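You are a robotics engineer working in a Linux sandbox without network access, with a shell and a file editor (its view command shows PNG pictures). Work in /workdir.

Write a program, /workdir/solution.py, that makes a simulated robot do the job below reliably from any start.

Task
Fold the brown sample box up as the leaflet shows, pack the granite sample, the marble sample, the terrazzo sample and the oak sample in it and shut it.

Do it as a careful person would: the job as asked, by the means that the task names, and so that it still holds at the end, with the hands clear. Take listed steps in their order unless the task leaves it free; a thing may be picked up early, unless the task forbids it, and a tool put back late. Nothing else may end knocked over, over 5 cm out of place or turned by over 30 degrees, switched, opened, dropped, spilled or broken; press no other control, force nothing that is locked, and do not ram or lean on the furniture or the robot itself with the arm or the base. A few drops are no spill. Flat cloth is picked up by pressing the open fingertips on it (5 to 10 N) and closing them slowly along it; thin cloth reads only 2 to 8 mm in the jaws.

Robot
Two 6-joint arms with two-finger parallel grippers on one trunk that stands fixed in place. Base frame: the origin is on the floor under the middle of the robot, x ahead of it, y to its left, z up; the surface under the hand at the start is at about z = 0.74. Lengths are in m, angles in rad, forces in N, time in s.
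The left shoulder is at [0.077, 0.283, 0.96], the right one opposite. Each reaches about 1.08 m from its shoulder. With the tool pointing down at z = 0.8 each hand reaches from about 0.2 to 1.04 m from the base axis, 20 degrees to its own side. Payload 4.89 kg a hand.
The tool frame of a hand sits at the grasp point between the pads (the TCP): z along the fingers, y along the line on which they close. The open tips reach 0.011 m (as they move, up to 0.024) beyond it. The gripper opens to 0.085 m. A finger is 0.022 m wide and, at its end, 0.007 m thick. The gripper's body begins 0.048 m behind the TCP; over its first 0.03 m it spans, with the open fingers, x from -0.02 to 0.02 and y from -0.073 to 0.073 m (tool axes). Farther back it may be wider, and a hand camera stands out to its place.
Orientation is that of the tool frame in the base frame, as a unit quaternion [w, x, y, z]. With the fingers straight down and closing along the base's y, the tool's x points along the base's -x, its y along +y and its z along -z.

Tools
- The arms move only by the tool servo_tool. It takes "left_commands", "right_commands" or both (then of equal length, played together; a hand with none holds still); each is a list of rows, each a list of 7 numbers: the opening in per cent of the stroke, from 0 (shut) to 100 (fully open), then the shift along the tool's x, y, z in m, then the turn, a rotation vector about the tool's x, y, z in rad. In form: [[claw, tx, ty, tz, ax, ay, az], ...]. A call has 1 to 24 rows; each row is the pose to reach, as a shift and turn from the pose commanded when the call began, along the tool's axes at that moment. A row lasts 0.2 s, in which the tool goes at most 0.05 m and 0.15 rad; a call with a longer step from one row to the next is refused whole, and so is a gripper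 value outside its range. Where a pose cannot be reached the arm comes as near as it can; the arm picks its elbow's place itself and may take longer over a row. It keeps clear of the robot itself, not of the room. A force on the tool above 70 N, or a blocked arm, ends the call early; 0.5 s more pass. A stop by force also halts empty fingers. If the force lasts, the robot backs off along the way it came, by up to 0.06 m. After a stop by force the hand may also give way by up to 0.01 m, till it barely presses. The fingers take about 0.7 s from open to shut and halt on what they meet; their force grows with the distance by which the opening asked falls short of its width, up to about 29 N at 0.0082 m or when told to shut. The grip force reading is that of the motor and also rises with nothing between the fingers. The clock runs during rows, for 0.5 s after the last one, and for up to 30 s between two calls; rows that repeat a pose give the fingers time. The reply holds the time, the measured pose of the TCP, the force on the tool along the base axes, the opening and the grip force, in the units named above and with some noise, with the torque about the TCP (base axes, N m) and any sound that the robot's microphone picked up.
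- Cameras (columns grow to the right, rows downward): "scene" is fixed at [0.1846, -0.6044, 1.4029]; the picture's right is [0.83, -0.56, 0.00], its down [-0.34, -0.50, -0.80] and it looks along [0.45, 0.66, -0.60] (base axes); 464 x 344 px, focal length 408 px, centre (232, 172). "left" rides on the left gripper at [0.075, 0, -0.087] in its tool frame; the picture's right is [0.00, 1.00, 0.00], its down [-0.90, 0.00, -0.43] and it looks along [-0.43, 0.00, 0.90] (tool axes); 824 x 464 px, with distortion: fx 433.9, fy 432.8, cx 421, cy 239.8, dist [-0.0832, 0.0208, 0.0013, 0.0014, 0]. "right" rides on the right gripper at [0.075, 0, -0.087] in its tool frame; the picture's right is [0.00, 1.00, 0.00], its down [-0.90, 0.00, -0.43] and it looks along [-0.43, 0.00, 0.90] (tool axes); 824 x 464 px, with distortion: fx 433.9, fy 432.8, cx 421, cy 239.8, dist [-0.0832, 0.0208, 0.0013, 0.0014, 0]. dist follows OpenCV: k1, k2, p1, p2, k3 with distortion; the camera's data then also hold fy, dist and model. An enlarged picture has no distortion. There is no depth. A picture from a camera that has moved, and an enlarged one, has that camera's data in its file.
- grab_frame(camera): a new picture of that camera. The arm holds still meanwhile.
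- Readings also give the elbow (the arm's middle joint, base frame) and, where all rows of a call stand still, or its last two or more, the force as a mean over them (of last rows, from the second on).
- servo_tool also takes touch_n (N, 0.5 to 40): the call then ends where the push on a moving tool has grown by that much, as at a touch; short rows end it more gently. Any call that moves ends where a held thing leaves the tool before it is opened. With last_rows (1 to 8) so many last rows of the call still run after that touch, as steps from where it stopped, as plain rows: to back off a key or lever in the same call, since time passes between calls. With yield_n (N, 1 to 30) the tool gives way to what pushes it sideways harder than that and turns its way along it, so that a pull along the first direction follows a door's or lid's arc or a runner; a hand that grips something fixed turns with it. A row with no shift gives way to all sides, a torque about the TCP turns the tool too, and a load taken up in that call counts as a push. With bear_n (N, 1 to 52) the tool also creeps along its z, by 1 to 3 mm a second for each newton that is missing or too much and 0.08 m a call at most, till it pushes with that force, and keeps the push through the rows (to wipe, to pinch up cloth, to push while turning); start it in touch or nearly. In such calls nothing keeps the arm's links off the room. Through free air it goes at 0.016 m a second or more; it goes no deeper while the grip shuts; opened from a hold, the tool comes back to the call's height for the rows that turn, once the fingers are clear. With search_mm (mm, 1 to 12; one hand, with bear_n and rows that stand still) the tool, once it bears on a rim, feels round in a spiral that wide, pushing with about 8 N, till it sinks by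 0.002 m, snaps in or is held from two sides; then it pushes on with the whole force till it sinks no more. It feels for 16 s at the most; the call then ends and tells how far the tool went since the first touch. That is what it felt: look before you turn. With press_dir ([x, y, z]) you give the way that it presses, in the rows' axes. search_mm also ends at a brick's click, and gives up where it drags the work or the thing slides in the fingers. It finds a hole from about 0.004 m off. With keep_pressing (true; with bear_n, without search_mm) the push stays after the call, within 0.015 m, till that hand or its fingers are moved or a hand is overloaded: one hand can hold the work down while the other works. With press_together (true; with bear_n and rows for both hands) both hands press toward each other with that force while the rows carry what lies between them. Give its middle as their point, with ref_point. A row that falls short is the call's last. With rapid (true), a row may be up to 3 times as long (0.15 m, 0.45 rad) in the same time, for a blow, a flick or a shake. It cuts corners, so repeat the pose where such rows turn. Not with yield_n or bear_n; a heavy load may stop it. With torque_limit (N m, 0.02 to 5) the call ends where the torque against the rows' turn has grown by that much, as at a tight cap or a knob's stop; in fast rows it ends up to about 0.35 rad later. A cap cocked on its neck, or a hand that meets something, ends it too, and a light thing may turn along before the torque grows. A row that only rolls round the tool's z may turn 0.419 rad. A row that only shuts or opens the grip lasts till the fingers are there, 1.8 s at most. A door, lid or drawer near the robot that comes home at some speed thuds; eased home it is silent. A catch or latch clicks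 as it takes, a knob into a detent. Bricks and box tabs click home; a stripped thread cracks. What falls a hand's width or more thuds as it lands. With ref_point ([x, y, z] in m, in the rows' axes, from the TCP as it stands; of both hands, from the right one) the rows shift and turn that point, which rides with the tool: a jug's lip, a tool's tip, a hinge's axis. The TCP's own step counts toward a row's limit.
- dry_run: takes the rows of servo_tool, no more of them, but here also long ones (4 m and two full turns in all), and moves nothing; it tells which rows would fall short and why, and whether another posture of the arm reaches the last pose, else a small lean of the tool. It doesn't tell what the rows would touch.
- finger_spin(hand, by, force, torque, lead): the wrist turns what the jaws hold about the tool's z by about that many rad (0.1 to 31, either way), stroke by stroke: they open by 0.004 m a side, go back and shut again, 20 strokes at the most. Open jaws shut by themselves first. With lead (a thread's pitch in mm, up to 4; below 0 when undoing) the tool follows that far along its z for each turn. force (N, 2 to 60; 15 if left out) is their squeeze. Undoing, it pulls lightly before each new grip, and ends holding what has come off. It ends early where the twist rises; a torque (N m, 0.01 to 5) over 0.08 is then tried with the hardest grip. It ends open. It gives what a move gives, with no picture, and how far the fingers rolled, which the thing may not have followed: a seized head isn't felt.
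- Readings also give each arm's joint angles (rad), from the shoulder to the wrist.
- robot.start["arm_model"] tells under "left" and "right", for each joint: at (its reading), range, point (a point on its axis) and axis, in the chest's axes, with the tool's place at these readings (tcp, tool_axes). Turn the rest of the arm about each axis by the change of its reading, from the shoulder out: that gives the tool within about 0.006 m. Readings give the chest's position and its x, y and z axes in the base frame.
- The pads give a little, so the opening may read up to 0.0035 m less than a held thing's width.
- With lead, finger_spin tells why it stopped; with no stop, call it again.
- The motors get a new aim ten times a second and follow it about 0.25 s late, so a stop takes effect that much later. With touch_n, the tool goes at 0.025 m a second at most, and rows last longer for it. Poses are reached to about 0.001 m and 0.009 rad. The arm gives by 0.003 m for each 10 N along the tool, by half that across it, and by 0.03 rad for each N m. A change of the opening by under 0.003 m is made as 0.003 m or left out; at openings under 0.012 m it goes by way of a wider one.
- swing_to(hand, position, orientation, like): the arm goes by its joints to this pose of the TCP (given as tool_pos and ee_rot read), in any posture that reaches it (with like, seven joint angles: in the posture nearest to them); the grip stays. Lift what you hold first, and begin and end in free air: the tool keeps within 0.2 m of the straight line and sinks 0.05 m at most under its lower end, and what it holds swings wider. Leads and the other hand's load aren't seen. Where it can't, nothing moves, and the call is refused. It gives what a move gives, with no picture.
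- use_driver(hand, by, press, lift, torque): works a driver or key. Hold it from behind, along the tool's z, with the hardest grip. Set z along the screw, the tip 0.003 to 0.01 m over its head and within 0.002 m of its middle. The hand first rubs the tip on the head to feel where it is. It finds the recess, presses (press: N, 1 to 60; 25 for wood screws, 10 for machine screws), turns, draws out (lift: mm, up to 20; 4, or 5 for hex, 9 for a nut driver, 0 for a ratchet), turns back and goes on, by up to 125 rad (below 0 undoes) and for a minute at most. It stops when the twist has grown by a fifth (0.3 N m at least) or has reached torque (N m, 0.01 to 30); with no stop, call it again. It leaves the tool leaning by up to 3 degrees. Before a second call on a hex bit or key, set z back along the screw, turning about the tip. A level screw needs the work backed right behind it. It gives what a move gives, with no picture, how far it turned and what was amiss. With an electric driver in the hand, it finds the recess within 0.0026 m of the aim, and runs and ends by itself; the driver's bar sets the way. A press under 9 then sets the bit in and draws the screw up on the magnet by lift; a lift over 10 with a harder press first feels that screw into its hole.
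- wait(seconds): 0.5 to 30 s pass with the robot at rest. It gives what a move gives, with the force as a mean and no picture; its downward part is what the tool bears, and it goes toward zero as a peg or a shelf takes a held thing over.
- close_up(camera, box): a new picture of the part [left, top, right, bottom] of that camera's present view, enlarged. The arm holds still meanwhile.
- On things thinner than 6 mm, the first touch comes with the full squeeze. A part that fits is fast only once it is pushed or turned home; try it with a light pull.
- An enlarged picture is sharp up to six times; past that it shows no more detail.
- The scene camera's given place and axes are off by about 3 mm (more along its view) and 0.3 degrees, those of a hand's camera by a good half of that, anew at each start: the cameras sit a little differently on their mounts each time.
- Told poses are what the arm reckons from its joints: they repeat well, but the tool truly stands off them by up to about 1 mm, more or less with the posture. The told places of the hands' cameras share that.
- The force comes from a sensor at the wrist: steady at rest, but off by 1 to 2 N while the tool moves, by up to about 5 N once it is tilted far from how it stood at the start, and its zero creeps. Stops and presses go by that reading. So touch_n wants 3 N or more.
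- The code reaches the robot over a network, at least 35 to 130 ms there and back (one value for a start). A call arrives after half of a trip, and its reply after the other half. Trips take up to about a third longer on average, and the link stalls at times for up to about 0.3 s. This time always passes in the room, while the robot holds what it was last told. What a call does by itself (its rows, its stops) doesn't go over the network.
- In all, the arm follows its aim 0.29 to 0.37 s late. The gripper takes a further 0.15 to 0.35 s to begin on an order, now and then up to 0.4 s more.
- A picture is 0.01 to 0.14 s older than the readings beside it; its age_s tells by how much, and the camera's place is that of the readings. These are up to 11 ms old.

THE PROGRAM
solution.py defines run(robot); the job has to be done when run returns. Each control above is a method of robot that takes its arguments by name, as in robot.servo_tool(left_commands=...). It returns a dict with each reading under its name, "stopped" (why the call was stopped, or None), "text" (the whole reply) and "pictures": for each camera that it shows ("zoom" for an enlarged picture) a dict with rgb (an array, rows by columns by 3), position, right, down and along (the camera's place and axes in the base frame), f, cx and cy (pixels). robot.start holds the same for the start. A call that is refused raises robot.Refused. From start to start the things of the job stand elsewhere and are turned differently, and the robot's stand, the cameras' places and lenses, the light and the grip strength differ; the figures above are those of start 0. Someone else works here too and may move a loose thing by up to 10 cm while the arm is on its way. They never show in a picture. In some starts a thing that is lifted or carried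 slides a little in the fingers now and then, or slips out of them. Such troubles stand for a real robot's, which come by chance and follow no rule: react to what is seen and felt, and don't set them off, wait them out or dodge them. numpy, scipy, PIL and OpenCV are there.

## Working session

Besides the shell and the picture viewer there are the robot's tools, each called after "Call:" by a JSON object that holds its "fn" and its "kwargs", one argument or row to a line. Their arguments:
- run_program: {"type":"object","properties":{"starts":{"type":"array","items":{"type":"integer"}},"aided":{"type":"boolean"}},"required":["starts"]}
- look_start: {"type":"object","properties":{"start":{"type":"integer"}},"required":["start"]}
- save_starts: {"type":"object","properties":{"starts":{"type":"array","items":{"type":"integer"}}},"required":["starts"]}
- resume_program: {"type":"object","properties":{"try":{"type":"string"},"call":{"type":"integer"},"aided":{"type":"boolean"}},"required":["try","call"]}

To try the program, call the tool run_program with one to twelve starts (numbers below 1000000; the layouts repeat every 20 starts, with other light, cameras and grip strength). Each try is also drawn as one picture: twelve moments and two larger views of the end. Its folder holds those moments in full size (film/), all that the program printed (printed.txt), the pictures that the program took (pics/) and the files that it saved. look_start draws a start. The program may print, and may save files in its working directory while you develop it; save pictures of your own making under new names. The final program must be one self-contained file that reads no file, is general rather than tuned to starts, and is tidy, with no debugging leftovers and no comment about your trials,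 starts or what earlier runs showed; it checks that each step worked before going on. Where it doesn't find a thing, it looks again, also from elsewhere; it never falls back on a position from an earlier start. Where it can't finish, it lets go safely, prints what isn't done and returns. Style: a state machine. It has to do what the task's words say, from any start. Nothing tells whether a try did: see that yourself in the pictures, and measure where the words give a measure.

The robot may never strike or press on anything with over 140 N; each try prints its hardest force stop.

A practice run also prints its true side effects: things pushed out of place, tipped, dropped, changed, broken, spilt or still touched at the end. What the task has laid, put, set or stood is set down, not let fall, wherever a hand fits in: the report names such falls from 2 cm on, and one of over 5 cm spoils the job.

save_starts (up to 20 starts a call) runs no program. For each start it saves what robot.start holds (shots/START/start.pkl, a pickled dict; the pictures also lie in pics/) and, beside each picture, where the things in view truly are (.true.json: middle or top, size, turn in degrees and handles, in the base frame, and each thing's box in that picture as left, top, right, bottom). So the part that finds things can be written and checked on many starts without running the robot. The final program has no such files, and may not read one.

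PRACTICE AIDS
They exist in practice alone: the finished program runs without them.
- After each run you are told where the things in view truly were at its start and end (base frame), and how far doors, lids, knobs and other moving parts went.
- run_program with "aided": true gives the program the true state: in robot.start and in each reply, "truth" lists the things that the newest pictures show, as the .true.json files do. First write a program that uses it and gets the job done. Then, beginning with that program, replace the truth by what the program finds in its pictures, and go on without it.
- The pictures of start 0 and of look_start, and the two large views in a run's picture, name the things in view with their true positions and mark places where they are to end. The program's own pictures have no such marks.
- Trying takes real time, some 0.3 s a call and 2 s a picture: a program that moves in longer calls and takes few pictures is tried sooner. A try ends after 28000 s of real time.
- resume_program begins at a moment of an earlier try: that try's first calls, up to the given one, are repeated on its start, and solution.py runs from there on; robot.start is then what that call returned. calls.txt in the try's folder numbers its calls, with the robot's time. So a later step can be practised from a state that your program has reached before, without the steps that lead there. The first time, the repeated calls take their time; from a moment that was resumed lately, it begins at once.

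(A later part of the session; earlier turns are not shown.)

```bash
cd /workdir; cat src/d_job.py
```

```text
# ------------------------------------------------------------------ the job

SIDES = [("side", FAR), ("side", NEAR)]
EARS = [("front ear", NEAR), ("front ear", FAR), ("back ear", FAR), ("back ear", NEAR)]
WINGS = [("wing", FAR), ("wing", NEAR)]
ROLL = ["front", "top", "inner"]
COVER = ["back", "lid"]
# Places of the left hand from which it looks over the table; the right hand mirrors them.
STATIONS = [(420, 240, 1090), (640, 240, 1060), (480, 430, 1060), (740, 370, 1080), (540, 130, 1070)]
# Ways to tuck the wings: the wing that the rear hand takes, and how the rear and the front hand lean.
TUCKS = [(NEAR, 20, 10, 35), (FAR, 20, 20, 35), (FAR, 20, 20, 10), (NEAR, 20, 5, 45), (FAR, 14, 20, 35), (NEAR, 20, 5, 20),
         (FAR, 8, 20, 35)]
Carry = namedtuple("Carry", "hand take put height detour")
CREEP = 6  # seconds for which a fold is held, so that the card springs back less


class Job:
    """The state machine. Each state looks whether its step is done; if so it names the next
    state, if not it does the step and names itself."""

    def __init__(self, robot):
        self.rig = Rig(robot)
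        self.sight = Sight(self.rig)
        self.chosen, self.snagged = [], Counter()

    def run(self):
        state, visits = self.survey, Counter()
        while state and visits[state] < 12:
            visits[state] += 1
            self.chosen.clear()
            try:
                state = state()
            except Snag as snag:
                print(f"{state.__name__}: {snag}")
                self.snagged.update(self.chosen)
                self.back_off()
        if state:
            self.back_off()
            print(f"not done: {state.__name__.replace('_', ' ')}, and the steps after it")
        if len(self.sight.packed) < len(SAMPLE_NAMES):
            print("not packed:", ", ".join(name for name in SAMPLE_NAMES if name not in self.sight.packed.values()))

    # ---- what all states share

    @property
    def box(self):
        return self.sight.box

    @property
    def folds(self):
        return self.sight.folds

    @property
    def front(self):
        return self.rig.right if self.box.sense > 0 else self.rig.left

    @property
    def rear(self):
        return self.other(self.front)

    def other(self, hand):
        return self.rig.left if hand is self.rig.right else self.rig.right

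    def own(self, hand):
        """The direction, in the box's frame, of a hand's own side."""
        return -V if hand is self.front else V

    def choose(self, options, room_of, enough):
        """The first option that leaves enough room, and that room; options that led to a snag come last."""
        option, room = best(sorted(options, key=self.snagged.__getitem__), room_of, enough)
        self.chosen.append(option)
        return option, room

    def nudge(self, hand, shift, gap=None):
        return hand.shifted(self.box.axes @ shift, gap)

    def over_the_top(self, hand, goal):
        """A way to a pose that crosses above the box; a wound wrist turns the long way round."""
        level = box_points(self.box, self.folds, 200)[:, 2].max() + 55
        level = max(level, TABLE + 84, min(hand.aim.point[2], goal.point[2]))
        start, end = (p._replace(point=vec(*p.point[:2], max(level, p.point[2]))) for p in (hand.aim, goal))
        short = between(start, end, 0.5)
        long = short._replace(axes=short.axes @ turn(Z * 180))
        unwind = not hand.reaches(short, end) and hand.reaches(long, end)
        return [start, long if unwind else short, end, goal]

    def travel(self, goals):
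        """Take free hands to these poses; one waits for the other if they would come too close."""
        ways = {hand: self.over_the_top(hand, goal) for hand, goal in goals.items()}
        if len(ways) > 1:
            orders = [ways] + [{**ways, hand: [hand.aim] * len(way) + way} for hand, way in ways.items()]
            ways, _ = best(orders, lambda order: self.rig.margin(order), enough=8)
        self.rig.move(ways)

    def lookout(self, hand, u=-55, z=290):
        return self.box.pose(vec(u, 0, z) + 130 * self.own(hand), gap=85)

    def look(self, panels=(), hands=None):
        """Measure the box's place and these folds with the cameras of the free hands; both also note the samples."""
        hands = hands or self.rig.hands
        for spot in ((), (-20, 340), (-90, 340)):
            self.travel({hand: self.lookout(hand, *spot) for hand in hands})
            views = [self.sight.take(hand) for hand in hands]
            if self.sight.follow(views, panels):
                if len(views) > 1:
                    self.sight.spot_samples(views)
                return
        raise Snag("the box does not look as it should")

    def back_off(self):
        """Let go of everything and draw both hands back along their fingers."""
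        for hand in self.rig.hands:
            with suppress(Snag):
                hand.ease_off()
                if hand.gap > 2:
                    hand.set_gap(min(85, hand.gap + 35))
            if hand.aim.point[2] < TABLE + 240:
                with suppress(Snag):
                    hand.move(hand.shifted(-60 * hand.aim.axes[:, 2]), step=12)
            hand.take_aim()

    def pin_pose(self, hand, spot, height):
        axes = leaning(self.own(hand), 30, self.own(hand))
        return self.box.pose(spot + Z * height, axes, tip_edge(axes, -Z), 0)

    def pin(self, hand, spot, newtons=52, brace=0 * U):
        """Press the box's floor on the table with one hand, braced to a side, and look at it with the other."""
        helper = self.other(hand)
        self.travel({hand: self.pin_pose(hand, spot, 70), helper: self.lookout(helper)})
        hand.approach(self.pin_pose(hand, spot, CARD + 7))
        hand.move(self.pin_pose(hand, spot, CARD - 0.33 * newtons), step=5, dwell=1)
        if not hand.bear(self.box.axes @ brace - Z * newtons, 3.5, alone=True):
            raise Snag("nothing to press on")
        self.look(hands=[helper])
        if np.linalg.norm(self.box.where(hand.pose, tip_edge(self.box.axes.T @ hand.aim.axes, -Z))[:2] - spot[:2]) > 25:
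            raise Snag("the box has been moved")

    def unpin(self, hand):
        hand.ease_off()
        hand.move(self.nudge(hand, Z * 6), step=5)

    def pinch_pose(self, hand, s, reach, lean, height=0, gap=None):
        axes = leaning(self.own(hand), lean, self.own(hand))
        return self.box.pose(vec(s * SIDE_U, 0, 28 + height) + reach * self.own(hand), axes, gap=gap)

    def pinch(self, hand, s, reach, lean):
        """Take a side wall between the fingers, which stands it upright, and look with the other hand."""
        helper = self.other(hand)
        out = self.box.axes @ U * s * 30 * cos(self.folds["side", s])
        above, low = (self.pinch_pose(hand, s, reach, lean, height, 44) for height in (50, 0))
        self.travel({hand: above._replace(point=above.point + out), helper: self.lookout(helper)})
        hand.approach(low._replace(point=low.point + out))
        hand.move(low, low._replace(gap=0), step=5, dwell=3)
        if not 1.5 < hand.gap < 7:
            raise Snag("the side wall is not between the fingers")

    def unpinch(self, hand):
        hand.ease_off()
        hand.set_gap(44)
        hand.move(self.nudge(hand, Z * 50))

    # ---- finding the things

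    def overview(self, x, y, z):
        self.rig.move({hand: [Pose(vec(x, side * y, z), DOWN, 85)] for hand, side in zip(self.rig.hands, (1, -1))})
        return [self.sight.take(hand) for hand in self.rig.hands]

    def find_samples(self):
        for station in STATIONS:
            if len(self.sight.loose) + len(self.sight.packed) < len(SAMPLE_NAMES):
                self.sight.spot_samples(self.overview(*station))

    def survey(self):
        """Find the blank, true the cameras on it, and find the samples and the leaflet."""
        views = self.overview(*STATIONS[0])
        for station in STATIONS[1:]:
            views = views[-2:] + self.overview(*station)
            if self.sight.find_blank(views):
                break
        else:
            raise Snag("the blank is not in sight")
        close = []
        for hand in self.rig.hands:
            helper = self.other(hand)
            self.rig.move({helper: [self.box.pose(vec(-60, 0, 290) + 300 * self.own(helper))]})
            for angle in (70, 0, -70):
                camera = self.box.axes.T @ -swing(U, V if hand is self.rig.right else -V, angle)
                hand.move(self.box.pose(vec(-20, 20, 250), pointing(-Z, camera)))
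                close.append(self.sight.take(hand))
        if not self.sight.calibrate(close):
            raise Snag("the pictures of the blank do not agree")
        self.sight.find_leaflet(views + close)
        self.sight.spot_samples(views + close)
        self.rig.move({hand: [self.lookout(hand)] for hand in self.rig.hands})
        self.find_samples()
        return self.raise_sides

    # ---- leaflet step 2: the sides

    def pry_pose(self, outward, point):
        """An upright finger whose tip touches that point from outside."""
        axes = leaning(outward, -1, -U if abs(outward @ U) > 0.5 else outward)
        return self.box.pose(point, axes, tip_edge(axes, -outward), 0)

    def pry(self, hand, hinge, outward, length, start, top):
        """Press a fingertip against a panel's edge and lift it along its arc by friction."""
        edge = hinge + length * swing(outward, Z, start)
        beside = vec(*edge[:2], max(0, edge[2] - 10)) + 6 * outward
        self.travel({hand: self.pry_pose(outward, beside + Z * 60)})
        hand.approach(self.pry_pose(outward, beside + Z * 6))
        hand.move(self.pry_pose(outward, beside - outward - Z * 1.7), step=3, dwell=1)
        if beside[2] == 0:
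            hand.bear(-Z * 4.5, 1.3)
        hand.move(self.nudge(hand, -12.5 * outward), step=3, dwell=1)
        if start < 10 and not hand.bear(self.box.axes @ outward * -21, 2):
            raise Snag("the finger found no edge")

        def rise(angle):
            return (length - 8) * swing(outward, Z, angle) + Z * 0.4 * min(angle, 4)

        for end, pace in ((max(36, start + 6), 1.5), (top, 3)):  # slowly while the crease gives way
            angles = np.linspace(start, end, int((end - start) / pace) + 1)[1:]
            hand.move(*[self.nudge(hand, rise(angle) - rise(start)) for angle in angles], step=5)
            start = end
            if end < top and hand.force @ self.box.axes @ swing(outward, Z, end) < 2:
                raise Snag("the edge slipped off the finger")

    def side_room(self, s, hand, reach):
        spot = vec(s * SIDE_U, 0, MID) + reach * self.own(hand)
        way = [self.pry_pose(s * U, spot + s * U * (WALL + 6) + Z * z) for z in (60, 0)]
        way.append(self.pry_pose(s * U, on_panel(spot, s * U, Z, 136, 37)))
        holder = self.other(hand)
        starts = {hand: way[:1], holder: [self.pin_pose(holder, 25 * self.own(holder), 0)]}
        return self.rig.margin({hand: way}, self.sight.obstacles(), starts=starts)

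    def raise_sides(self):
        self.look(SIDES)
        todo = [side for side in SIDES if self.folds[side] < 68]
        if not todo:
            return self.fold_ears
        s = todo[0][1]
        options = [(hand, reach) for reach in (30, 5, 55, 70) for hand in (self.front, self.rear)]
        (hand, reach), room = self.choose(options, lambda option: self.side_room(s, *option), enough=4)
        if room < 2:
            return self.make_room
        holder = self.other(hand)
        self.pin(holder, 25 * self.own(holder), brace=8 * s * U)
        hinge, outward = vec(s * SIDE_U, 0, MID) + reach * self.own(hand), s * U
        angle = self.folds["side", s]

        def arc(t):
            return self.pry_pose(outward, on_panel(hinge, outward, Z, t, np.interp(t, [56, 90], [43, 37])))

        if angle < 45:
            self.pry(hand, hinge - Z * MID, outward, WALL, angle, 56)
            angle = 60
        else:
            start = on_panel(hinge, outward, Z, angle, 40) + outward * 18
            self.travel({hand: self.pry_pose(outward, start + Z * 60)})
            hand.approach(self.pry_pose(outward, start))
        hand.move(*map(arc, np.linspace(angle, 136, 14)), step=7)
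        self.rig.wait(CREEP)
        hand.move(self.nudge(hand, 20 * outward + Z * 15), self.nudge(hand, 40 * outward + Z * 50), step=10)
        self.folds["side", s] = 78
        self.unpin(holder)
        return self.raise_sides

    def make_room(self):
        """Slide the blank away from what keeps the fingers from its edges."""
        clear = self.sight.obstacles()
        flat = box_points(self.box, self.folds, 15)
        shifts = [r * swing(U, V, a) for r in (20, 35) for a in range(0, 360, 30)]
        shift = max(shifts, key=lambda s: clear.query(flat + self.box.axes @ s)[0].min() - 0.2 * np.linalg.norm(s))
        hand = self.front
        self.pin(hand, 60 * V, newtons=15)
        hand.move(self.nudge(hand, shift * 1.1), step=5, dwell=1)
        self.unpin(hand)
        return self.raise_sides

    # ---- leaflet step 3: the ears

    def fold_ears(self):
        self.look(SIDES + EARS)
        todo = [ear for ear in EARS if self.folds[ear] < 75]
        if not todo:
            return self.raise_front
        for ear in todo:
            self.fold_ear(*ear)
        return self.fold_ears

    def fold_ear(self, kind, s):
        hand = self.front if kind == "front ear" else self.rear
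        holder, outward = self.other(hand), self.own(hand)
        self.pinch(holder, s, 30, 30)
        rest, self.folds["side", s] = self.folds["side", s], 90
        self.look(hands=[hand])
        hinge = vec(s * SIDE_U, 0, 30) + EAR_V * outward

        def arc(t, height=0):
            normal = -swing(-s * U, -outward, t)
            girth = max(np.abs(normal) @ vec(11, 7, 0), np.abs(normal) @ vec(7.5, 18, 0))
            return self.box.pose(on_panel(hinge, outward, -s * U, t, 34) + girth * normal + Z * height, gap=0)

        self.travel({hand: arc(-15, 45)})
        hand.approach(arc(-15))
        hand.move(*map(arc, np.linspace(-15, 155, 15)), step=12)
        self.rig.wait(CREEP)
        hand.move(*map(arc, np.linspace(155, 70, 7)), arc(70, 50), step=15)
        self.unpinch(holder)
        self.folds.update({(kind, s): 88, ("side", s): rest})

    # ---- leaflet steps 4 and 5: the front wall

    def front_edge(self, u):
        return vec(u, -193 if 26 < abs(u) < 78 else -190, 0)

    def front_room(self, u):
        way = [self.pry_pose(-V, self.front_edge(u) - 6 * V + Z * z) for z in (60, 0)]
        starts = {self.front: way[:1], self.rear: [self.pin_pose(self.rear, vec(0.5 * u, 45, 0), 0)]}
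        return self.rig.margin({self.front: way}, self.sight.obstacles(), starts=starts)

    def raise_front(self):
        self.look(ROLL)
        if self.folds["front"] > 30:
            return self.roll_front
        u, room = self.choose((0, 15, -15, 52, -52), self.front_room, enough=4)
        if room < 2:
            return self.make_room
        hand = self.front
        self.pin(self.rear, vec(0.5 * u, 45, 0), brace=-8 * V)

        def push(lean, point):
            axes = leaning(-V, lean, -V)
            return self.box.pose(point, axes, tip() - 11 * U, 0)

        def under(wall, bend):
            knee = vec(u, -WALL_V, MID) + 52 * swing(-V, Z, wall)
            return on_panel(knee, -V, Z, wall + bend, 38)

        if sum(self.folds[name] for name in ROLL) < 14:
            self.pry(hand, vec(u, -139, 0), -V, -139 - self.front_edge(u)[1], 0, 59)
            radial = swing(-V, Z, 59)
            hand.move(self.nudge(hand, 10 * radial), self.nudge(hand, 10 * radial - 30 * V), step=10)
        else:
            self.travel({hand: push(30, vec(u, -200, 70))})
        hand.move(push(30, vec(u, -200, 45)), push(30, vec(u, -198, 12)), step=15)
        hand.move(push(30, vec(u, -175, 13)), step=6)
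        path = ((5, 28), (15, 33), (30, 33), (45, 33), (60, 31), (75, 30), (90, 30))
        hand.move(*[push(30 * max(0, 1 - wall / 70), under(wall, bend)) for wall, bend in path], step=8)
        self.rig.wait(CREEP / 2)
        hand.move(push(0, under(75, 30)), push(0, under(60, 30)), push(0, under(60, 30) - 45 * V + Z * 10), step=15)
        self.folds.update(front=44, top=4, inner=21)
        self.unpin(self.rear)
        return self.raise_front

    def roll_pose(self, u, finger, v, z, lean, gap):
        """The pose that puts the tip of the inner (1) or outer (-1) finger at a point."""
        return self.box.pose(vec(u, v, z), leaning(-V, lean, -U), tip(gap) + V * finger * gap / 2, gap)

    def ridge_pose(self, s, slant, camera, z):
        """The edge of the fingertips lies across the rolled wall's ridge."""
        toward = swing(V, s * U, slant)
        axes = leaning(toward, 35, camera * np.cross(toward, Z))
        return self.box.pose(vec(60 * s, -81, z), axes, tip_edge(axes, -Z), 0)

    def roll_room(self, option):
        s = option[0]
        ways = {self.front: [self.roll_pose(-45 * s, 0, -83, 15, 0, 10)],
                self.rear: [self.ridge_pose(*option, z) for z in (90, 45)]}
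        return self.rig.margin(ways, self.sight.obstacles(), starts={hand: way[:1] for hand, way in ways.items()})

    def roll_front(self):
        """Roll the inner wall over between the open fingers, squeeze it flat and push its tabs home."""
        self.look(ROLL)
        if self.folds["front"] > 80:  # it stays upright only once its tabs have caught
            self.folds.update(dict.fromkeys(SIDES, 89), front=90, top=86, inner=94)
            return self.raise_lid
        options = [(s, slant, camera) for slant in (39, 25, 55) for s, camera in ((FAR, -1), (NEAR, 1), (NEAR, -1))]
        option, _ = self.choose(options, self.roll_room, enough=10)
        hand, presser, u = self.front, self.rear, -45 * option[0]
        self.pin(presser, vec(0, 45, 0), newtons=42)
        if sum(self.folds[name] for name in ROLL) < 120:
            finger, lean = 1, 25
            path = [(-180, 90), (-165, 62), (-135, 74), (-103, 82), (-85, 84), (-74, 81), (-66, 75), (-64, 67), (-64, 53)]
        else:  # it has been rolled before and has sprung back part of the way
            finger, lean = -1, 35
            path = [(-150, 75), (-140, 45)] + [on_panel(-WALL_V * V, -V, Z, t, 44)[1:] for t in (40, 55, 70, 90)]
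        way = [self.roll_pose(u, finger, v, z, lean, 32) for v, z in path]
        self.travel({hand: way[0]})
        hand.move(way[1], dwell=2)
        hand.tare()
        hand.move(*way[2:], step=7)
        for v, z, lean, gap in ((-93, 40, 12, 32), (-91, 36, 0, 32), (-90.5, 29, 0, 29), (-89.5, 22, 0, 24),
                                (-88.5, 17, 0, 17), (-88.3, 17, 0, 10.5)):
            hand.move(self.roll_pose(u, -1, v, z, lean, gap), step=4, dwell=2)
        hand.move(self.roll_pose(u, 0, -83.1, 15, 0, 7), step=4, dwell=2)
        if not 7 < hand.gap < 12:
            raise Snag("the rolled wall is not between the fingers")
        self.unpin(presser)
        presser.move(self.nudge(presser, Z * 80), self.ridge_pose(*option, 90))
        presser.approach(self.ridge_pose(*option, 62))
        self.rig.clicked = False
        presser.move(self.ridge_pose(*option, 43), step=4, dwell=1)
        for newtons in (35, 46, 55, 55, 55, 55):
            presser.bear(-Z * newtons, 3)
            hand.bear(-Z * 14, 5)
            self.rig.wait(2)
            if self.rig.clicked:
                break
        hand.ease_off()
        hand.set_gap(50)
        if self.rig.clicked:
            presser.bear(-Z * 55, 3)
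            self.rig.wait(CREEP)
            self.folds.update(front=90, top=86, inner=94)
        presser.ease_off()
        presser.move(self.nudge(presser, Z * 30), self.nudge(presser, Z * 60 + V * 80), step=20)
        hand.move(self.nudge(hand, Z * 60), step=15)
        return self.roll_front

    # ---- leaflet steps 6 and 7: the lid

    def under_lid(self, back, lid, reach=185):
        axes = leaning(V, np.interp(back + lid, [20, 138], [30, 10]), V)
        hinge, along, inward = lid_axes(back, lid)
        return self.box.pose(hinge + reach * along - MID * inward, axes, tip() - 11 * U, 0)

    def hold_tray(self, way):
        """Hold the tray by the side wall that leaves the rear hand most room for its way."""
        def room(option):
            grip = self.pinch_pose(self.front, option[0], 41, option[1], gap=3)
            starts = {self.front: [grip], self.rear: way[:1]}
            return self.rig.margin({self.front: [grip], self.rear: way}, self.sight.obstacles(), starts=starts)

        (s, lean), _ = self.choose(product((NEAR, FAR), (40, 30)), room, enough=12)
        self.pinch(self.front, s, 41, lean)

    def raise_lid(self):
        self.look(COVER)
        if self.folds["back"] > 28:
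            return self.fold_wings
        hand, holder = self.rear, self.front
        path = ((15, 12), (30, 12), (45, 12), (60, 11), (75, 10), (90, 10), (90, 22), (90, 35), (90, 48))
        self.hold_tray([self.under_lid(*p) for p in path])
        self.look(hands=[hand])
        level, pivot = holder.aim, self.box.to_base(vec(0, -WALL_V - MID, 0))

        def tipped(angle):
            axes = turn(np.cross(self.box.axes @ V, Z) * angle)
            return Pose(pivot + axes @ (level.point - pivot), axes @ level.axes, None)

        beyond = self.under_lid(0, 0, 222)
        self.travel({hand: beyond._replace(point=beyond.point + Z * 100)})
        holder.move(tipped(5), tipped(10), step=10, twist=2)
        hand.approach(beyond._replace(point=beyond.point + Z * 42))
        hand.move(self.under_lid(10, 0, 188), step=15)
        holder.move(tipped(5), tipped(0), step=10, twist=2)
        holder.bear(-Z * 18, 4)
        hand.move(*[self.under_lid(*p) for p in path], step=20)
        self.rig.wait(CREEP)
        hand.move(*[self.under_lid(*p) for p in ((88, 35), (75, 28), (60, 24), (45, 20), (36, 18))], step=25)
        hand.move(self.nudge(hand, Z * 90))
        self.folds.update(back=43, lid=23)
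        self.unpinch(holder)
        return self.raise_lid

    def wing_pose(self, s, hold, angle, height=0, gap=None):
        """The fingers reach down along the lid and hold a wing that is folded by that angle."""
        camera, lean = hold
        hinge, along, inward = lid_axes(self.folds["back"], self.folds["lid"])
        wing = swing(s * U, inward, angle)
        point = hinge + s * WING_U * U + (108 + height) * along + 29 * wing
        return self.box.pose(point, pointing(-swing(along, wing, lean), -s * camera * wing), gap=gap)

    def wing_way(self, s, hold=(1, 10)):
        return [self.wing_pose(s, hold, *p) for p in ((60, 140, 60), (0, 140), (0, 0), (54, 0, 3), (108, 0))]

    def flap_pose(self, back, lid, angle, height=0, gap=None):
        hinge, along, inward = lid_axes(back, lid)
        flap = swing(along, inward, angle)
        return self.box.pose(hinge + LID * along + (12 + height) * flap, pointing(-flap, -U), gap=gap)

    def grip_card(self, hand):
        hand.set_gap(0)
        if not 1.5 < hand.gap < 5:
            raise Snag("the card is not between the fingers")

    def fold_wings(self):
        self.look(COVER + WINGS)
        todo = [s for kind, s in WINGS if self.folds[kind, s] < 50]
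        if not todo:
            return self.fold_flap
        hand = self.rear
        self.hold_tray(self.wing_way(todo[0]))
        for s in todo:
            self.look(COVER, [hand])
            holds = [(camera, lean) for lean in (10, 4, 0) for camera in (1, -1)]
            hold, _ = self.choose(holds, lambda h: self.rig.margin({hand: self.wing_way(s, h)}, self.sight.obstacles()), 2)
            start = self.folds["wing", s]
            self.travel({hand: self.wing_pose(s, hold, 60, 140, 60)})
            hand.move(self.wing_pose(s, hold, start, 140), self.wing_pose(s, hold, start, 60))
            hand.approach(self.wing_pose(s, hold, start))
            self.grip_card(hand)
            hand.move(*[self.wing_pose(s, hold, t) for t in np.linspace(start, 108, 10)], twist=6)
            self.rig.wait(CREEP)
            hand.move(*[self.wing_pose(s, hold, t) for t in (90, 75, 63)])
            hand.set_gap(24)
            hand.move(self.wing_pose(s, hold, 63, 140))
            self.folds["wing", s] = 62
        self.unpinch(self.front)
        return self.fold_wings

    def fold_flap(self):
        self.look(COVER + ["flap"])
        if self.folds["flap"] > 48:
            return self.pack
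        hand = self.rear
        # The lid is leant back meanwhile, so that the wrist need not swing far over the tray.
        path = ((40, 22, 25), (38, 19, 50), (37, 17, 75), (35, 16, 90), (35, 16, 108))
        self.hold_tray([self.flap_pose(*p, gap=3) for p in path])
        self.look(COVER, [hand])
        back, lid, start = (self.folds[name] for name in COVER + ["flap"])
        self.travel({hand: self.flap_pose(back, lid, start, 70, 60)})
        hand.approach(self.flap_pose(back, lid, start))
        self.grip_card(hand)
        hand.move(*[self.flap_pose(*p) for p in path if p[2] > start], step=15, twist=6)
        self.rig.wait(CREEP)
        hand.move(self.flap_pose(35, 16, 85), self.flap_pose(back, lid, 63), step=20)
        hand.set_gap(30)
        hand.move(self.flap_pose(back, lid, 63, 60))
        self.folds["flap"] = 61
        self.look(hands=[hand])
        self.unpinch(self.front)
        return self.fold_flap
```

```bash
cd /workdir; cat src/b_vision.py src/z_aid.py
```

```text
# ------------------------------------------------------------------ seeing

def pick(image, pixels):
    """The values of an image at a table of pixels; 0 outside it."""
    table = np.float32(pixels).reshape(-1, *pixels.shape[-2:])
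    return cv2.remap(image, table, None, cv2.INTER_LINEAR).reshape(pixels.shape[:-1] + image.shape[2:])


def vote(value, width):
    """Evidence from -1 (surely not) to 1 (surely so)."""
    return np.float32(np.clip(value / width, -1, 1))


class Camera:
    """What has been learnt of a hand's camera."""

    def __init__(self):
        self.offset = np.zeros(7)  # shift and turn on its mount, and the pixels by which blur swells things
        self.cast, self.gain = None, 1.0


class View:
    """A picture freed of distortion, with the hues of its pixels.

    red is -0.25 on the green table and 0 on card and grey things; warm is 0.3 on card
    and 0 on the table and grey things; light is 0 on the table.
    """

    HUES = vec([0.9, 0.43], [-1.33, 0.47], [0.43, -0.9])

    def __init__(self, picture, camera, arms):
        self.camera = camera
        self.position = np.array(picture["position"]) * 1000
        self.axes = Rotation.from_matrix(np.array([picture[k] for k in ("right", "down", "along")]).T).as_matrix()
        f, cx, cy = (picture[k] for k in ("f", "cx", "cy"))
        self.focal, self.centre, self.shape = 0.94 * f, vec(cx, cy), picture["rgb"].shape[:2]
        lens = vec([f, 0, cx], [0, picture.get("fy", f), cy], [0, 0, 1])
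        pinhole = vec([self.focal, 0, cx], [0, self.focal, cy], [0, 0, 1])
        distortion = vec(*picture.get("dist", [0] * 5))
        source, _ = cv2.initUndistortRectifyMap(lens, distortion, None, pinhole, self.shape[::-1], cv2.CV_32FC2)
        light = np.log(cv2.GaussianBlur(np.float32(picture["rgb"]), (0, 0), 0.8) + 4)
        hue = np.float32(light @ self.HUES)
        if camera.cast is None:
            table = hue[..., 0] < np.percentile(hue[..., 0], (5, 90)).mean()
            camera.cast = np.float32([np.median(hue[~table, 0]), np.median(hue[table, 1])])
        self.red, self.warm = np.moveaxis(pick((hue - camera.cast) * camera.gain, source), 2, 0)
        self.light = pick(light[..., 1], source)
        self.clear = np.uint8(pick(np.ones(self.shape), source) > 0.999)
        for ball in arms:
            depth = (ball[:3] - self.position) @ self.axes[:, 2]
            if depth > ball[3] + 15:
                centre = tuple(map(int, self.project(ball[:3])))
                cv2.circle(self.clear, centre, int(self.focal * (1.15 * ball[3] + 1) / depth + 4), 0, -1)
        self.thing = vote(self.red + 0.095, 0.07) * self.clear
        self.light -= np.median(self.light[self.thing <= np.percentile(self.thing, 10)])
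        lit = cv2.dilate(self.light, np.ones((5, 5))) > -0.75
        self.card = vote(self.warm - np.interp(self.light, [0, 0.3], [0.16, 0.12]), 0.07) * self.clear * (lit & (self.red < 0.09))

    def project(self, points):
        shift, twist = self.camera.offset[:3], self.camera.offset[3:6]
        local = (points - self.position - self.axes @ shift) @ (self.axes @ turn(twist))
        return self.centre + self.focal * local[..., :2] / np.maximum(local[..., 2:], 10)

    def hulls(self, solids):
        """The pixels of the corners of convex solids, and for each solid the corners round its outline."""
        pixels, ends = self.project(np.vstack(solids)), np.cumsum([0] + [len(solid) for solid in solids])
        return pixels, [a + cv2.convexHull(np.float32(pixels[a:b]), returnPoints=False)[:, 0]
                        for a, b in zip(ends, ends[1:])]

    def cover(self, solids):
        """The mask of the pixels that solids cover."""
        pixels, hulls = self.hulls(solids)
        mask = np.zeros(self.shape, np.uint8)
        for hull in hulls:
            cv2.fillConvexPoly(mask, np.int32(pixels[hull] * 16), 1, shift=4)
        return mask

    def match(self, solids, layer, reach):
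        """Look across the solids' outline for the layer's nearest edge, every few pixels.

        Gives a function that tells by how many pixels such solids miss the edges found,
        and the number of places where an edge should have shown.
        """
        pixels, hulls = self.hulls(solids)
        marks = [(a, b, (i + 0.5) / count) for hull in hulls for a, b in zip(hull, np.roll(hull, -1))
                 for count in [min(80, int(np.linalg.norm(pixels[b] - pixels[a]) / 5))] for i in range(count)]
        a, b, share = (np.array(column) for column in zip(*marks or [(0, 1, 0)]))
        along = pixels[b] - pixels[a]
        spots = pixels[a] + along * share[:, None]
        normals = along[:, ::-1] * vec(1, -1) / (np.linalg.norm(along, axis=1, keepdims=True) + 1e-9)
        steps = np.arange(-reach - 3, reach + 4)
        across = spots[:, None] + normals[:, None] * steps[:, None]
        profile = pick(layer, across)
        due = ~pick(self.cover(solids), across)[:, reach + 5:reach + 9].any(1) & profile[:, [reach, reach + 6]].all(1)
        window = np.lib.stride_tricks.sliding_window_view(profile, 8, axis=1)
        edge = (window[..., 3] > 0) & (window[..., 4] <= 0) & (window[..., :3].mean(2) > 0.5) & (window[..., 5:].mean(2) < -0.5)
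        offsets = np.where(edge, steps[3:-4] + window[..., 3] / (abs(window[..., 3] - window[..., 4]) + 1e-9), np.inf)
        offset = offsets[np.arange(len(spots)), np.abs(offsets).argmin(1)]
        keep = due & np.isfinite(offset)
        a, b, share, normals = a[keep], b[keep], share[keep, None], normals[keep]
        found = spots[keep] + normals * offset[keep, None]

        def misses(moved):
            corners = self.project(np.vstack(moved))
            return ((corners[a] * (1 - share) + corners[b] * share - found) * normals).sum(1) + self.camera.offset[6]

        return misses, due.sum()


def fit_outline(layers, solids_of, guess, spread, reaches=(14, 10, 7, 5, 3, 3)):
    """Adjust values, within about their spread, till the outline of their solids lies on the edges in the views.

    Gives the values and, for each view, at how many places the outline fits and at how many it should.
    """
    change = np.zeros(len(guess))
    for reach in reaches:
        matches = [view.match(solids_of(guess + change * spread), layer, reach) for view, layer in layers.items()]

        def misses(at):
            solids = solids_of(guess + at * spread)
            return np.concatenate([miss(solids) for miss, _ in matches])

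        now = misses(change)
        slopes = np.array([misses(change + 0.01 * e) - now for e in np.eye(len(guess))]) / 0.01
        weights = 0.15 / (1 + (now / (0.35 * reach)) ** 2)
        change -= np.linalg.solve(slopes * weights @ slopes.T + np.eye(len(guess)), slopes @ (weights * now) + change)
    solids = solids_of(guess + change * spread)
    return guess + change * spread, np.array([((np.abs(miss(solids)) < 2.2).sum(), due) for miss, due in matches])


class Sight:
    """What is known of the box, the samples and the leaflet behind them."""

    def __init__(self, rig):
        self.rig = rig
        self.cameras = {hand: Camera() for hand in rig.hands}
        self.box = None
        self.folds = dict.fromkeys(CREASES, 0)
        self.loose, self.packed = {}, {}  # the samples' names, by their places and by their slots
        self.leaflet = np.zeros((0, 3))

    def take(self, hand):
        picture = self.rig.robot.grab_frame(camera=hand.name)["pictures"][hand.name]
        other, = (h for h in self.rig.hands if h is not hand)
        arms = np.vstack([placed(gripper_balls(hand.gap), hand.pose.axes, hand.pose.point),
                          other.arm.balls(other.joints, other.pose)])
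        return View(picture, self.cameras[hand], arms)

    # ---- the box

    def search_box(self, views, centre, span, step, turns):
        """The place, on a grid and with one of these (heading, sense), where the box covers most card."""
        steps = np.arange(-span, span + 1, step)
        grid = np.array([(centre[0] + x, centre[1] + y, 0) for x, y in product(steps, steps)])
        layers = {view: cv2.blur(view.card, (step // 2 + 1,) * 2) for view in views}
        found = []
        for heading, sense in turns:
            points = grid[:, None] + box_points(Place(0, 0, heading, sense), self.folds, 35)
            scores = sum(pick(layer, view.project(points)).sum(1) for view, layer in layers.items())
            found.append((scores.max(), *grid[scores.argmax(), :2], heading, sense))
        return Place(*max(found)[1:])

    def relocate(self, views, span, twist):
        for span, step, twist, pace in ((span, 15, twist, 7), (16, 4, 6, 1.5)):
            turns = [(self.box.heading + t, self.box.sense) for t in np.arange(-twist, twist + 1, pace)]
            self.box = self.search_box(views, self.box.origin, span, step, turns)

    def scan_folds(self, views, panels, expected):
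        """Try each of these folds at all angles, alone and against the next, for the box that covers most card."""
        def score(folds):
            solids = box_solids(self.box, folds)
            covered = sum((view.card[::3, ::3] * view.cover(solids)[::3, ::3]).sum() for view in views)
            return covered - 1.5 * sum(min(abs(folds[name] - expected[name]), 30) for name in panels)

        for name in reversed(panels):
            children = [child for child in panels if BLANK[child].parent == name]
            trials = [self.folds]
            for angle, against in product(range(0, 100, 6), [[]] + [children] * bool(children)):
                bent = {child: np.clip(self.folds[child] + self.folds[name] - angle, 0, 105) for child in against}
                trials.append({**self.folds, name: angle, **bent})
            self.folds = max(trials, key=score)

    def fit_box(self, views, panels=(), cameras=()):
        """Measure the box's place, these folds and the mounts of these cameras; tell how well each view fits."""
        def solids_of(values):
            for camera, offset in zip(cameras, values[3 + len(CREASES):].reshape(-1, 7)):
                camera.offset = offset
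            return box_solids(Place(*values[:3], self.box.sense), dict(zip(CREASES, values[3:])))

        guess = np.r_[self.box.x, self.box.y, self.box.heading, [self.folds[n] for n in CREASES], np.zeros(7 * len(cameras))]
        slack = [8 if name in panels else 3 if self.folds[name] > 5 else 0.5 for name in CREASES]
        spread = np.r_[10, 10, 4, slack, [1.2, 1.2, 2, 0.15, 0.15, 0.15, 1] * len(cameras)]
        values, counts = fit_outline({view: view.card for view in views}, solids_of, guess, spread)
        self.box = Place(*values[:3], self.box.sense)
        self.folds.update({name: angle for name, angle in zip(CREASES, values[3:]) if name in panels})
        return (counts[:, 0] + 1) / (counts[:, 1] + 8)

    def find_blank(self, views):
        """Find the flat blank, whichever way round it lies; tell whether it was found."""
        found = []
        for sense in (1, -1):
            self.box = self.search_box(views, (560, 0), 300, 20, product(range(-90, 91, 9), [sense]))
            self.relocate(views, 15, 7)
            found.append((self.fit_box(views), self.box))
        fit, self.box = max(found, key=lambda trial: trial[0].sum())
        return fit.max() > 0.6

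    def calibrate(self, views):
        """True the cameras' mounts and colours on the flat blank; tell whether all views agree."""
        if self.fit_box(views, cameras=list(self.cameras.values())).min() < 0.6:
            return False
        for camera in self.cameras.values():
            card = [view.warm[view.cover(box_solids(self.box, self.folds)) & view.clear > 0]
                    for view in views if view.camera is camera]
            camera.gain *= 0.28 / float(np.median(np.concatenate(card)))
        return True

    def follow(self, views, panels):
        """Measure the box anew, wherever near it has got to; tell whether it was found."""
        box, folds = self.box, self.folds
        found = [(0.65, box, folds)]
        for span, first, enough in ((0, panels, 0.9), (0, (), 0.75), (135, panels, 0)):
            self.box, self.folds = box, dict(folds)
            if span:
                self.relocate(views, span, 42)
            fit = self.fit_box(views, first)
            for _ in range(2 if panels else 0):
                self.scan_folds(views, panels, folds)
                fit = self.fit_box(views, panels)
            found.append((fit.mean(), self.box, self.folds))
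            if max(trial[0] for trial in found) > enough:
                break
        _, self.box, self.folds = max(found, key=lambda trial: trial[0])
        return self.box is not box

    # ---- the samples and the leaflet

    def in_slot(self, slot):
        x, y, _ = self.box.to_base(vec(slot.u, slot.v, 0))
        return Place(x, y, self.box.heading + slot.heading, height=CARD + slot.layer * SAMPLE[2])

    def sample_layers(self, views):
        """Where each view shows something that is neither the table nor the box."""
        layers = {}
        for view in views:
            box = cv2.dilate(view.cover(box_solids(self.box, self.folds)), np.ones((9, 9)))
            odd = np.maximum.reduce([0.14 - view.warm, view.red - 0.1, view.warm + view.red - 0.42])
            layers[view] = np.minimum(view.thing, np.where(box, vote(odd, 0.05), 1)) * view.clear
        return layers

    @staticmethod
    def chart(layers, points):
        """The mean of what the views tell of these points."""
        told = np.array([pick(layer, view.project(points)) for view, layer in layers.items()])
        return told.sum(0) / np.maximum(1, np.abs(told).sum(0))

    def fit_sample(self, layers, spot):
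        """The place of a sample near a spot, and how well it stands out in the best view, up to 1."""
        height = CARD if np.abs(self.box.from_base(spot)[:2]).max() < WALL_V else 0

        def solids_of(values):  # polished sides mirror the table, so not all of their depth may show
            return sample_solids(Place(*values[:3], height=height), np.clip(values[3], 1, SAMPLE[2]))

        def contrast(place):
            shown = []
            for view, layer in layers.items():
                pixels, (hull,) = view.hulls(sample_solids(place))
                ring = np.linspace(pixels[hull], pixels[np.roll(hull, 1)], 8, endpoint=False).reshape(-1, 2)
                ring += 0.16 * (ring - pixels.mean(0))
                top = view.project(sample_points(place, share=0.9))
                shown.append((np.sign(pick(layer, top)).mean() - np.sign(pick(layer, ring)).mean()) / 2)
            return np.mean(shown) / 10 + max(shown) * 0.9

        def fitted(x, y, heading):
            values, _ = fit_outline(layers, solids_of, vec(x, y, heading, 14), vec(10, 10, 25, 4), (24, 14, 8, 5, 3))
            return Place(*values[:3], height=height)

        rough, _ = best([fitted(*spot[:2], heading) for heading in range(0, 180, 30)], contrast, enough=1)
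        place = fitted(rough.x, rough.y, rough.heading)
        return place, contrast(place)

    @staticmethod
    def name_sample(view, place):
        pixels = view.project(sample_points(place, share=0.7))
        red, warm, light = np.median(pick(view.red, pixels)), np.median(pick(view.warm, pixels)), pick(view.light, pixels)
        if red + warm < 0.13:  # of the grey ones, granite is the dark and speckled one
            return "granite" if light.mean() < light.std() else "marble"
        return "oak" if warm > 3 * red else "terrazzo"

    def spot_samples(self, views):
        """Forget the samples that are seen to be gone, and note those that show in these views."""
        layers = self.sample_layers(views)
        raised = [solid for solid in box_solids(self.box, self.folds) if solid[:, 2].max() > TABLE + 15]
        unhidden = {view: layer * (1 - view.cover(raised)) if raised else layer for view, layer in layers.items()}

        def gone(place):
            return self.chart(unhidden, sample_points(place, share=0.7)).mean() < -0.5

        self.loose = {place: name for place, name in self.loose.items() if not gone(place)}
        self.packed = {slot: name for slot, name in self.packed.items() if not gone(self.in_slot(slot))}
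        for (view, layer), slot in product(layers.items(), self.packed):
            layer[view.cover(sample_solids(self.in_slot(slot))) > 0] = -1
        grid = np.dstack(np.meshgrid(np.arange(200, 1050, 4), np.arange(-680, 680, 4), [TABLE + 12], indexing="ij"))
        radius = np.hypot(*np.mgrid[-14:15, -14:15]) * 4
        disc, ring = radius < 23, abs(radius - 50) < 5
        score = cv2.filter2D(self.chart(layers, grid), -1, disc / disc.sum() - ring / ring.sum())
        while score.max() > 1.1:
            spot = grid[np.unravel_index(score.argmax(), score.shape)]
            score[np.linalg.norm(grid - spot, axis=2) < 45] = 0
            patch = sample_points(Place(*spot[:2], 0), 0.6)
            showing = sorted(views, key=lambda view: -pick(layers[view], view.project(patch)).mean())
            place, contrast = self.fit_sample({view: layers[view] for view in showing[:3]}, spot)
            name = self.name_sample(showing[0], place)
            if contrast > 0.78 and self.is_news(place, name):
                self.loose = {p: n for p, n in self.loose.items() if p.distance(place) > 40} | {place: name}

    def is_news(self, place, name):
        """Whether a sample's place differs from the known ones, and is not just a shaded corner of the box."""
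        if place.origin[2] > TABLE:
            reach = np.abs(self.box.from_base(sample_points(place))[:, :2]).max()
            if reach > SIDE_U + 2 or name in self.loose.values():
                return False
        return all(place.distance(known) > 15 for known in self.loose)

    def inspect(self, view, sample):
        """Measure a sample from close by. Gives its place, or None if it is not there."""
        name = self.loose.pop(sample)
        place, contrast = self.fit_sample(self.sample_layers([view]), sample.origin)
        if contrast < 0.6:
            return None
        self.loose[place] = name
        return place

    def find_leaflet(self, views):
        """Find the line where the table gives way to the leaflet, and stand its leaning sheet on that."""
        layers = self.sample_layers(views)
        grid = np.dstack(np.meshgrid(np.arange(500, 1020, 3), np.arange(-600, 600, 3), [TABLE], indexing="ij"))
        before, on, behind = (self.chart(layers, grid + shift * U) for shift in (-5, 0, 90))
        foot = grid[(before < -0.5) & (on > 0) & (behind > -0.3)]
        normals = np.array([swing(U, V, angle) for angle in np.arange(-45, 45, 0.5)])
        depths = foot @ normals.T
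        support = (np.abs(depths[:, None] - depths[None, ::5]) < 3).sum(0)
        if support.max(initial=0) < 50:
            return
        point, way = np.unravel_index(support.argmax(), support.shape)
        line = foot[::5][point] + np.outer(np.arange(-450, 451, 6), np.cross(Z, normals[way]))
        stretch, _ = ndimage.label(self.chart(layers, line + 12 * normals[way]) > -0.6)
        line = line[ndimage.binary_dilation(stretch == stretch[len(line) // 2], iterations=2)]
        self.leaflet = np.vstack([line + rise * swing(Z, normals[way], LEAFLET_LEAN) for rise in range(0, 320, 8)])

    def obstacles(self, but=None, with_box=False, berth=0):
        """A tree of the points that the arms have to keep clear of, with the leaflet grown by a berth."""
        points = [self.leaflet] + [self.leaflet + berth * unit(way) for way in (-U, V - U, -V - U, V, -V) if berth]
        points += [sample_points(place, level) for place in self.loose if place is not but for level in (0.3, 1)]
        if with_box:
            points += [box_points(self.box, self.folds)] + [sample_points(self.in_slot(slot)) for slot in self.packed]
        return cKDTree(np.vstack(points))


# ================= development only: truth-fed sight and logging
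import json, pickle, builtins, inspect
LOG=open('log.txt','w')
def print(*a): LOG.write(' '.join(map(str,a))+'\n'); LOG.flush()
np.set_printoptions(precision=1,suppress=True,linewidth=200)
SHORT={'right side':'Rs','left side':'Ls','right front ear':'Rfe','left front ear':'Lfe','right back ear':'Rbe','left back ear':'Lbe','front wall':'F','wall top':'T','inner wall':'I','back wall':'B','lid':'Lid','lid flap':'Fl','right lid wing':'Rw','left lid wing':'Lw'}
BX='brown sample box'
class Spy:
    def __init__(s,r):
        s.r=r; s.start=r.start; s.Refused=r.Refused; s.T={}; s.last={}; s.n=0; s.job=None; s.note(r.start)
        if 'left_tool_pos' not in s.start or 'arm_model' not in s.start:
            s.start={**START0,**s.start,**r.wait(seconds=.5)}
    def note(s,r):
        if 'truth' in r: s.T={t['name']:t for t in r['truth']}; s.last.update(s.T)
    def angles(s): return ' '.join('%s=%.0f'%(k,s.T[BX+' '+n]['now']) for n,k in SHORT.items() if BX+' '+n in s.T and abs(s.T[BX+' '+n]['now'])>=1.5)
    def __getattr__(s,name):
        f=getattr(s.r,name)
        def call(**kw):
            r=f(**kw); s.reply=r; s.n+=1; s.note(r); j=s.job
            if name=='dry_run' and 'short' in r['text']: print('  dry',inspect.stack(0)[3].function,r['text'][:110])
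            if j is not None and name not in('grab_frame','dry_run') and j.sight.box is not None:
                fr=[x for x in inspect.stack(0)[1:8] if x.function not in('move','call','wait')]
                o='%d t%.0f %s'%(s.n,r['t'],'<'.join(x.function for x in fr[:2] if x.function!='run'))
                for k,h in(('A',j.front),('B',j.rear)):
                    p=j.box.from_base(np.array(r[h.name+'_tool_pos'])*1000+Rotation.from_quat(np.roll(r[h.name+'_ee_rot'],-1)).apply([0,0,24]))
                    if p[2]<225:
                        g=r[h.name+'_finger_gap']*1000
                        o+=' %s(%.0f %.0f %.0f)F(%.0f %.0f %.0f)'%(k,*p,*((np.array(r[h.name+'_contact_force'])-h.zero)@j.box.axes))+('g%.1f'%g if g>1 else '')
                b=s.T.get(BX)
                o+=' '+s.angles()+(' |%.0f %.0f'%tuple(j.box.from_base(np.array(b['centre'])*1000)[:2])+(' tilt%s'%b['tilt'] if b['tilt'] else '') if b else '')
                extra=[l for l in r['text'].split('\n') if l and not l.startswith(('t:','left_','right_','chest','left joints','right joints','stops so far')) and 'as much as was asked' not in l]
                print(o+(' !'+str(extra) if extra else ''))
            return r
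        return call
def true_place(T):
    b=T[BX]; C=np.array(b['centre'][:2]); th=np.radians(b['yaw']); num=den=0
    for n in ('lid flap','lid','inner wall','wall top','back wall','front wall'):
        t=T.get(BX+' '+n)
        if t and 'pivot' in t:
            d=np.array(t['pivot'][:2])-C; e=-(d[0]*np.cos(th)+d[1]*np.sin(th)); v=-d[0]*np.sin(th)+d[1]*np.cos(th); num+=e*v; den+=v*v
    if den>0.03: th+=np.clip(num/den,-.009,.009)
    th=np.degrees(th)
    return Place(*C*1000,th,1) if abs(th)<90 else Place(*C*1000,(th+360)%360-180,-1)
def true_folds(T,sense):
    o={}
    for name in CREASES:
        if isinstance(name,tuple): n=('right ' if name[1]*sense>0 else 'left ')+{'wing':'lid wing'}.get(name[0],name[0])
        else: n={'front':'front wall','top':'wall top','inner':'inner wall','back':'back wall','lid':'lid','flap':'lid flap'}[name]
        if BX+' '+n in T: o[name]=T[BX+' '+n]['now']
    return o
LEAF={0:(.268,.812,-.168,.828),1:(.14,.748,-.26,.852),2:(.12,.92,-.308,.968),3:(.22,.84,-.24,.852),4:(.2,.72,-.252,.78),5:(.268,.972,-.16,.94),6:(.28,.892,-.14,.828),7:(.12,.892,-.32,.9),8:(.24,.78,-.172,.84),9:(.28,.772,-.148,.772),10:(.42,.744,-.04,.672),11:(.188,.896,-.248,.904),12:(.24,.924,-.2,.916),13:(.08,.712,-.34,.736),14:(.08,.892,-.332,.856),15:(.32,.856,-.12,.936),16:(.18,.784,-.24,.744),17:(.06,.868,-.372,.948),18:(.3,.884,-.14,.884),19:(.22,.816,-.188,.764)}
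WHERE=[(.505,.07),(.496,.032),(.639,.069),(.555,.065),(.533,-.074),(.66,.067),(.562,.185),(.631,-.108),(.556,.039),(.498,.097),(.533,.113),(.602,-.043),(.617,.083),(.445,-.104),(.559,-.06),(.665,.019),(.535,-.033),(.63,.003),(.617,.007),(.548,-.14)]
RealSight=Sight
def sn(n): return n[0].replace('front ear','fe').replace('back ear','be')[:2]+'NF'[n[1]>0] if isinstance(n,tuple) else n[:2]
class Sight(RealSight):
    k=0
    def take(s,hand):
        v=RealSight.take(s,hand); spy=s.rig.robot; o,=(h for h in s.rig.hands if h is not hand); pic=spy.reply['pictures'][hand.name]
        v.raw=dict(pic={**pic,'rgb':cv2.imencode('.png',pic['rgb'],[cv2.IMWRITE_PNG_COMPRESSION,1])[1].tobytes()},hand=hand.name,pose=tuple(hand.pose),truth=spy.T,arms=np.vstack([placed(gripper_balls(hand.gap),hand.pose.axes,hand.pose.point),o.arm.balls(o.joints,o.pose)]))
        return v
    def save(s,kind,views,**kw):
        s.k+=1; b=s.box and (s.box.x,s.box.y,s.box.heading,s.box.sense)
        pickle.dump(dict(kind=kind,views=[v.raw for v in views],box=b,folds=dict(s.folds),by=inspect.stack(0)[3].function,**kw),open('look%03d.pkl'%s.k,'wb'))
    def fit_box(s,*a,**k): q=RealSight.fit_box(s,*a,**k); s.q.append(q); return q
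    def tell(s,kind,views,ok,panels=()):
        T={}; [T.update(v.raw['truth']) for v in views]; f={}; o='  see%03d %s%s q%s%s'%(s.k,kind,'' if ok else ' LOST',np.int32(max(s.q,key=sum)*100 if kind=='survey' else s.q[-1]*100),' RELOC' if len(s.q)>(3 if panels else 1) and kind!='survey' else '')
        o+=' box(%.0f %.0f %.1f)'%(s.box.x,s.box.y,s.box.heading)
        if BX in T:
            b=true_place(T); f=true_folds(T,b.sense); e=np.r_[b.from_base(s.box.origin)[:2],s.box.heading-b.heading]; o+=' e%s'%e+(' BAD' if np.abs(e*(1,1,2)).max()>(2.9 if kind!='survey' else 6) else '')
        print(o,' '.join('%s=%.0f'%(sn(n),s.folds[n])+('(%+.0f)'%(s.folds[n]-f[n])+' BAD'*int(abs(s.folds[n]-f[n])>6 and n not in('top','inner')) if n in f else '') for n in panels)); return ok
    def find_blank(s,views): s.q=[]; s.save('survey',views); return s.tell('survey',views,RealSight.find_blank(s,views))
    def calibrate(s,views): s.q=[]; s.save('calibrate',views); return s.tell('calibrate',views,RealSight.calibrate(s,views))
    def follow(s,views,panels): s.q=[]; s.save('follow',views,panels=list(panels)); return s.tell(inspect.stack(0)[2].function,views,RealSight.follow(s,views,panels),panels)
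    def spot_samples(s,views):
        by=inspect.stack(0)[1].function
        if by in('find_samples','take_sample'): s.save('spot',views)
        old={(n,round(p.x/12),round(p.y/12)) for p,n in s.loose.items()}; was=dict(s.loose),len(s.packed); RealSight.spot_samples(s,views)
        if by!='look' or len(was[0])!=len(s.loose) or was[1]!=len(s.packed) or any(min(np.linalg.norm(p.origin-q.origin) for q in was[0])>8 for p in s.loose):
            T=s.rig.robot.last; o='  spot %s:'%by
            for p,n in s.loose.items():
                t=T.get(n+' sample'); o+=' %s(%.0f %.0f %.0f)'%(n[0],p.x,p.y,p.heading)+('e(%.0f %.0f %.0f)'%(p.x-t['centre'][0]*1000,p.y-t['centre'][1]*1000,(p.heading-t['yaw']+90)%180-90) if t else '')
            print(o,'packed',''.join(n[0] for n in s.packed.values()))
    def inspect(s,view,sample):
        s.save('inspect',[view],sample=(sample.x,sample.y,sample.heading)); n=s.loose[sample]; p=RealSight.inspect(s,view,sample); t=s.rig.robot.last.get(n+' sample')
        print('  inspect',n,'was (%.0f %.0f %.0f)'%(sample.x,sample.y,sample.heading),'LOST' if p is None else '(%.0f %.0f %.0f)'%(p.x,p.y,p.heading)+(' e(%.0f %.0f %.0f)'%(p.x-t['centre'][0]*1000,p.y-t['centre'][1]*1000,(p.heading-t['yaw']+90)%180-90) if t else ''))
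        return p
RESUME=None; STOP=None
def run(robot):
    spy=Spy(robot); job=Job(spy); spy.job=job
    if STOP: setattr(job,STOP,lambda: None)
    if RESUME:
        for h in job.rig.hands: h.aim=h.aim._replace(gap=0 if h.gap<6 else h.gap)
        for c in('left','right','scene'): spy.grab_frame(camera=c)
        T={**T0,**spy.last}; S=job.sight; S.box=true_place(spy.last)
        for st,f in(('fold_ears',dict.fromkeys(SIDES,78)),('raise_front',dict.fromkeys(EARS,88)),('roll_front',dict(front=44,top=4,inner=21)),('raise_lid',{**dict.fromkeys(SIDES,89),'front':90,'top':86,'inner':94}),('fold_wings',dict(back=42,lid=23)),('fold_flap',dict.fromkeys(WINGS,62)),('pack',dict(flap=61)),('tuck_wings',{}),('tuck_flap',{**dict.fromkeys(WINGS,88),'back':90,'lid':60})):
            if RESUME!='raise_sides': S.folds.update(f)
            if st==RESUME: break
        S.folds.update(true_folds(spy.last,S.box.sense))
        for c,d in zip(S.cameras.values(),CAMS): c.offset,c.cast,c.gain=np.array(d[0]),np.float32(d[1]),d[2]
        S.leaflet=np.array(LEAFPTS)
        for n in SAMPLE_NAMES:
            t=T.get(n+' sample')
            if t:
                p=Place(t['centre'][0]*1000,t['centre'][1]*1000,t['yaw']); q=S.box.from_base(p.origin)[:2]
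                if RESUME in('tuck_wings','tuck_flap','press_lid','reopen'): S.packed[SLOTS[SAMPLE_NAMES.index(n)]]=n
                elif np.abs(q).max()<90: S.packed[min(SLOTS[:4],key=lambda k:np.hypot(*(q-k[:2])))]=n
                else: S.loose[p]=n
        def survey(): return getattr(job,RESUME)
        job.survey=survey
    bo=job.back_off; cnt=[0]; lk=job.look; seen=Counter()
    class Quit(Exception): pass
    def back_off():
        bo(); cnt[0]+=1
        if cnt[0]>=MAXSNAG: raise Quit
    def look(*a,**k):
        lk(*a,**k); f=inspect.stack(0)[1].function
        if 'hands' not in k and len(a)<2:
            seen[f]+=1
            if seen[f]>{'raise_sides':3,'pack':5}.get(f,2)+EXTRA: raise Quit
    job.back_off=back_off; job.look=look
    try: job.run()
    except Quit: print('QUIT')
    builtins.print('snags',cnt[0],'end t',job.rig.readings['t'],spy.angles())
MAXSNAG=4; EXTRA=3
```

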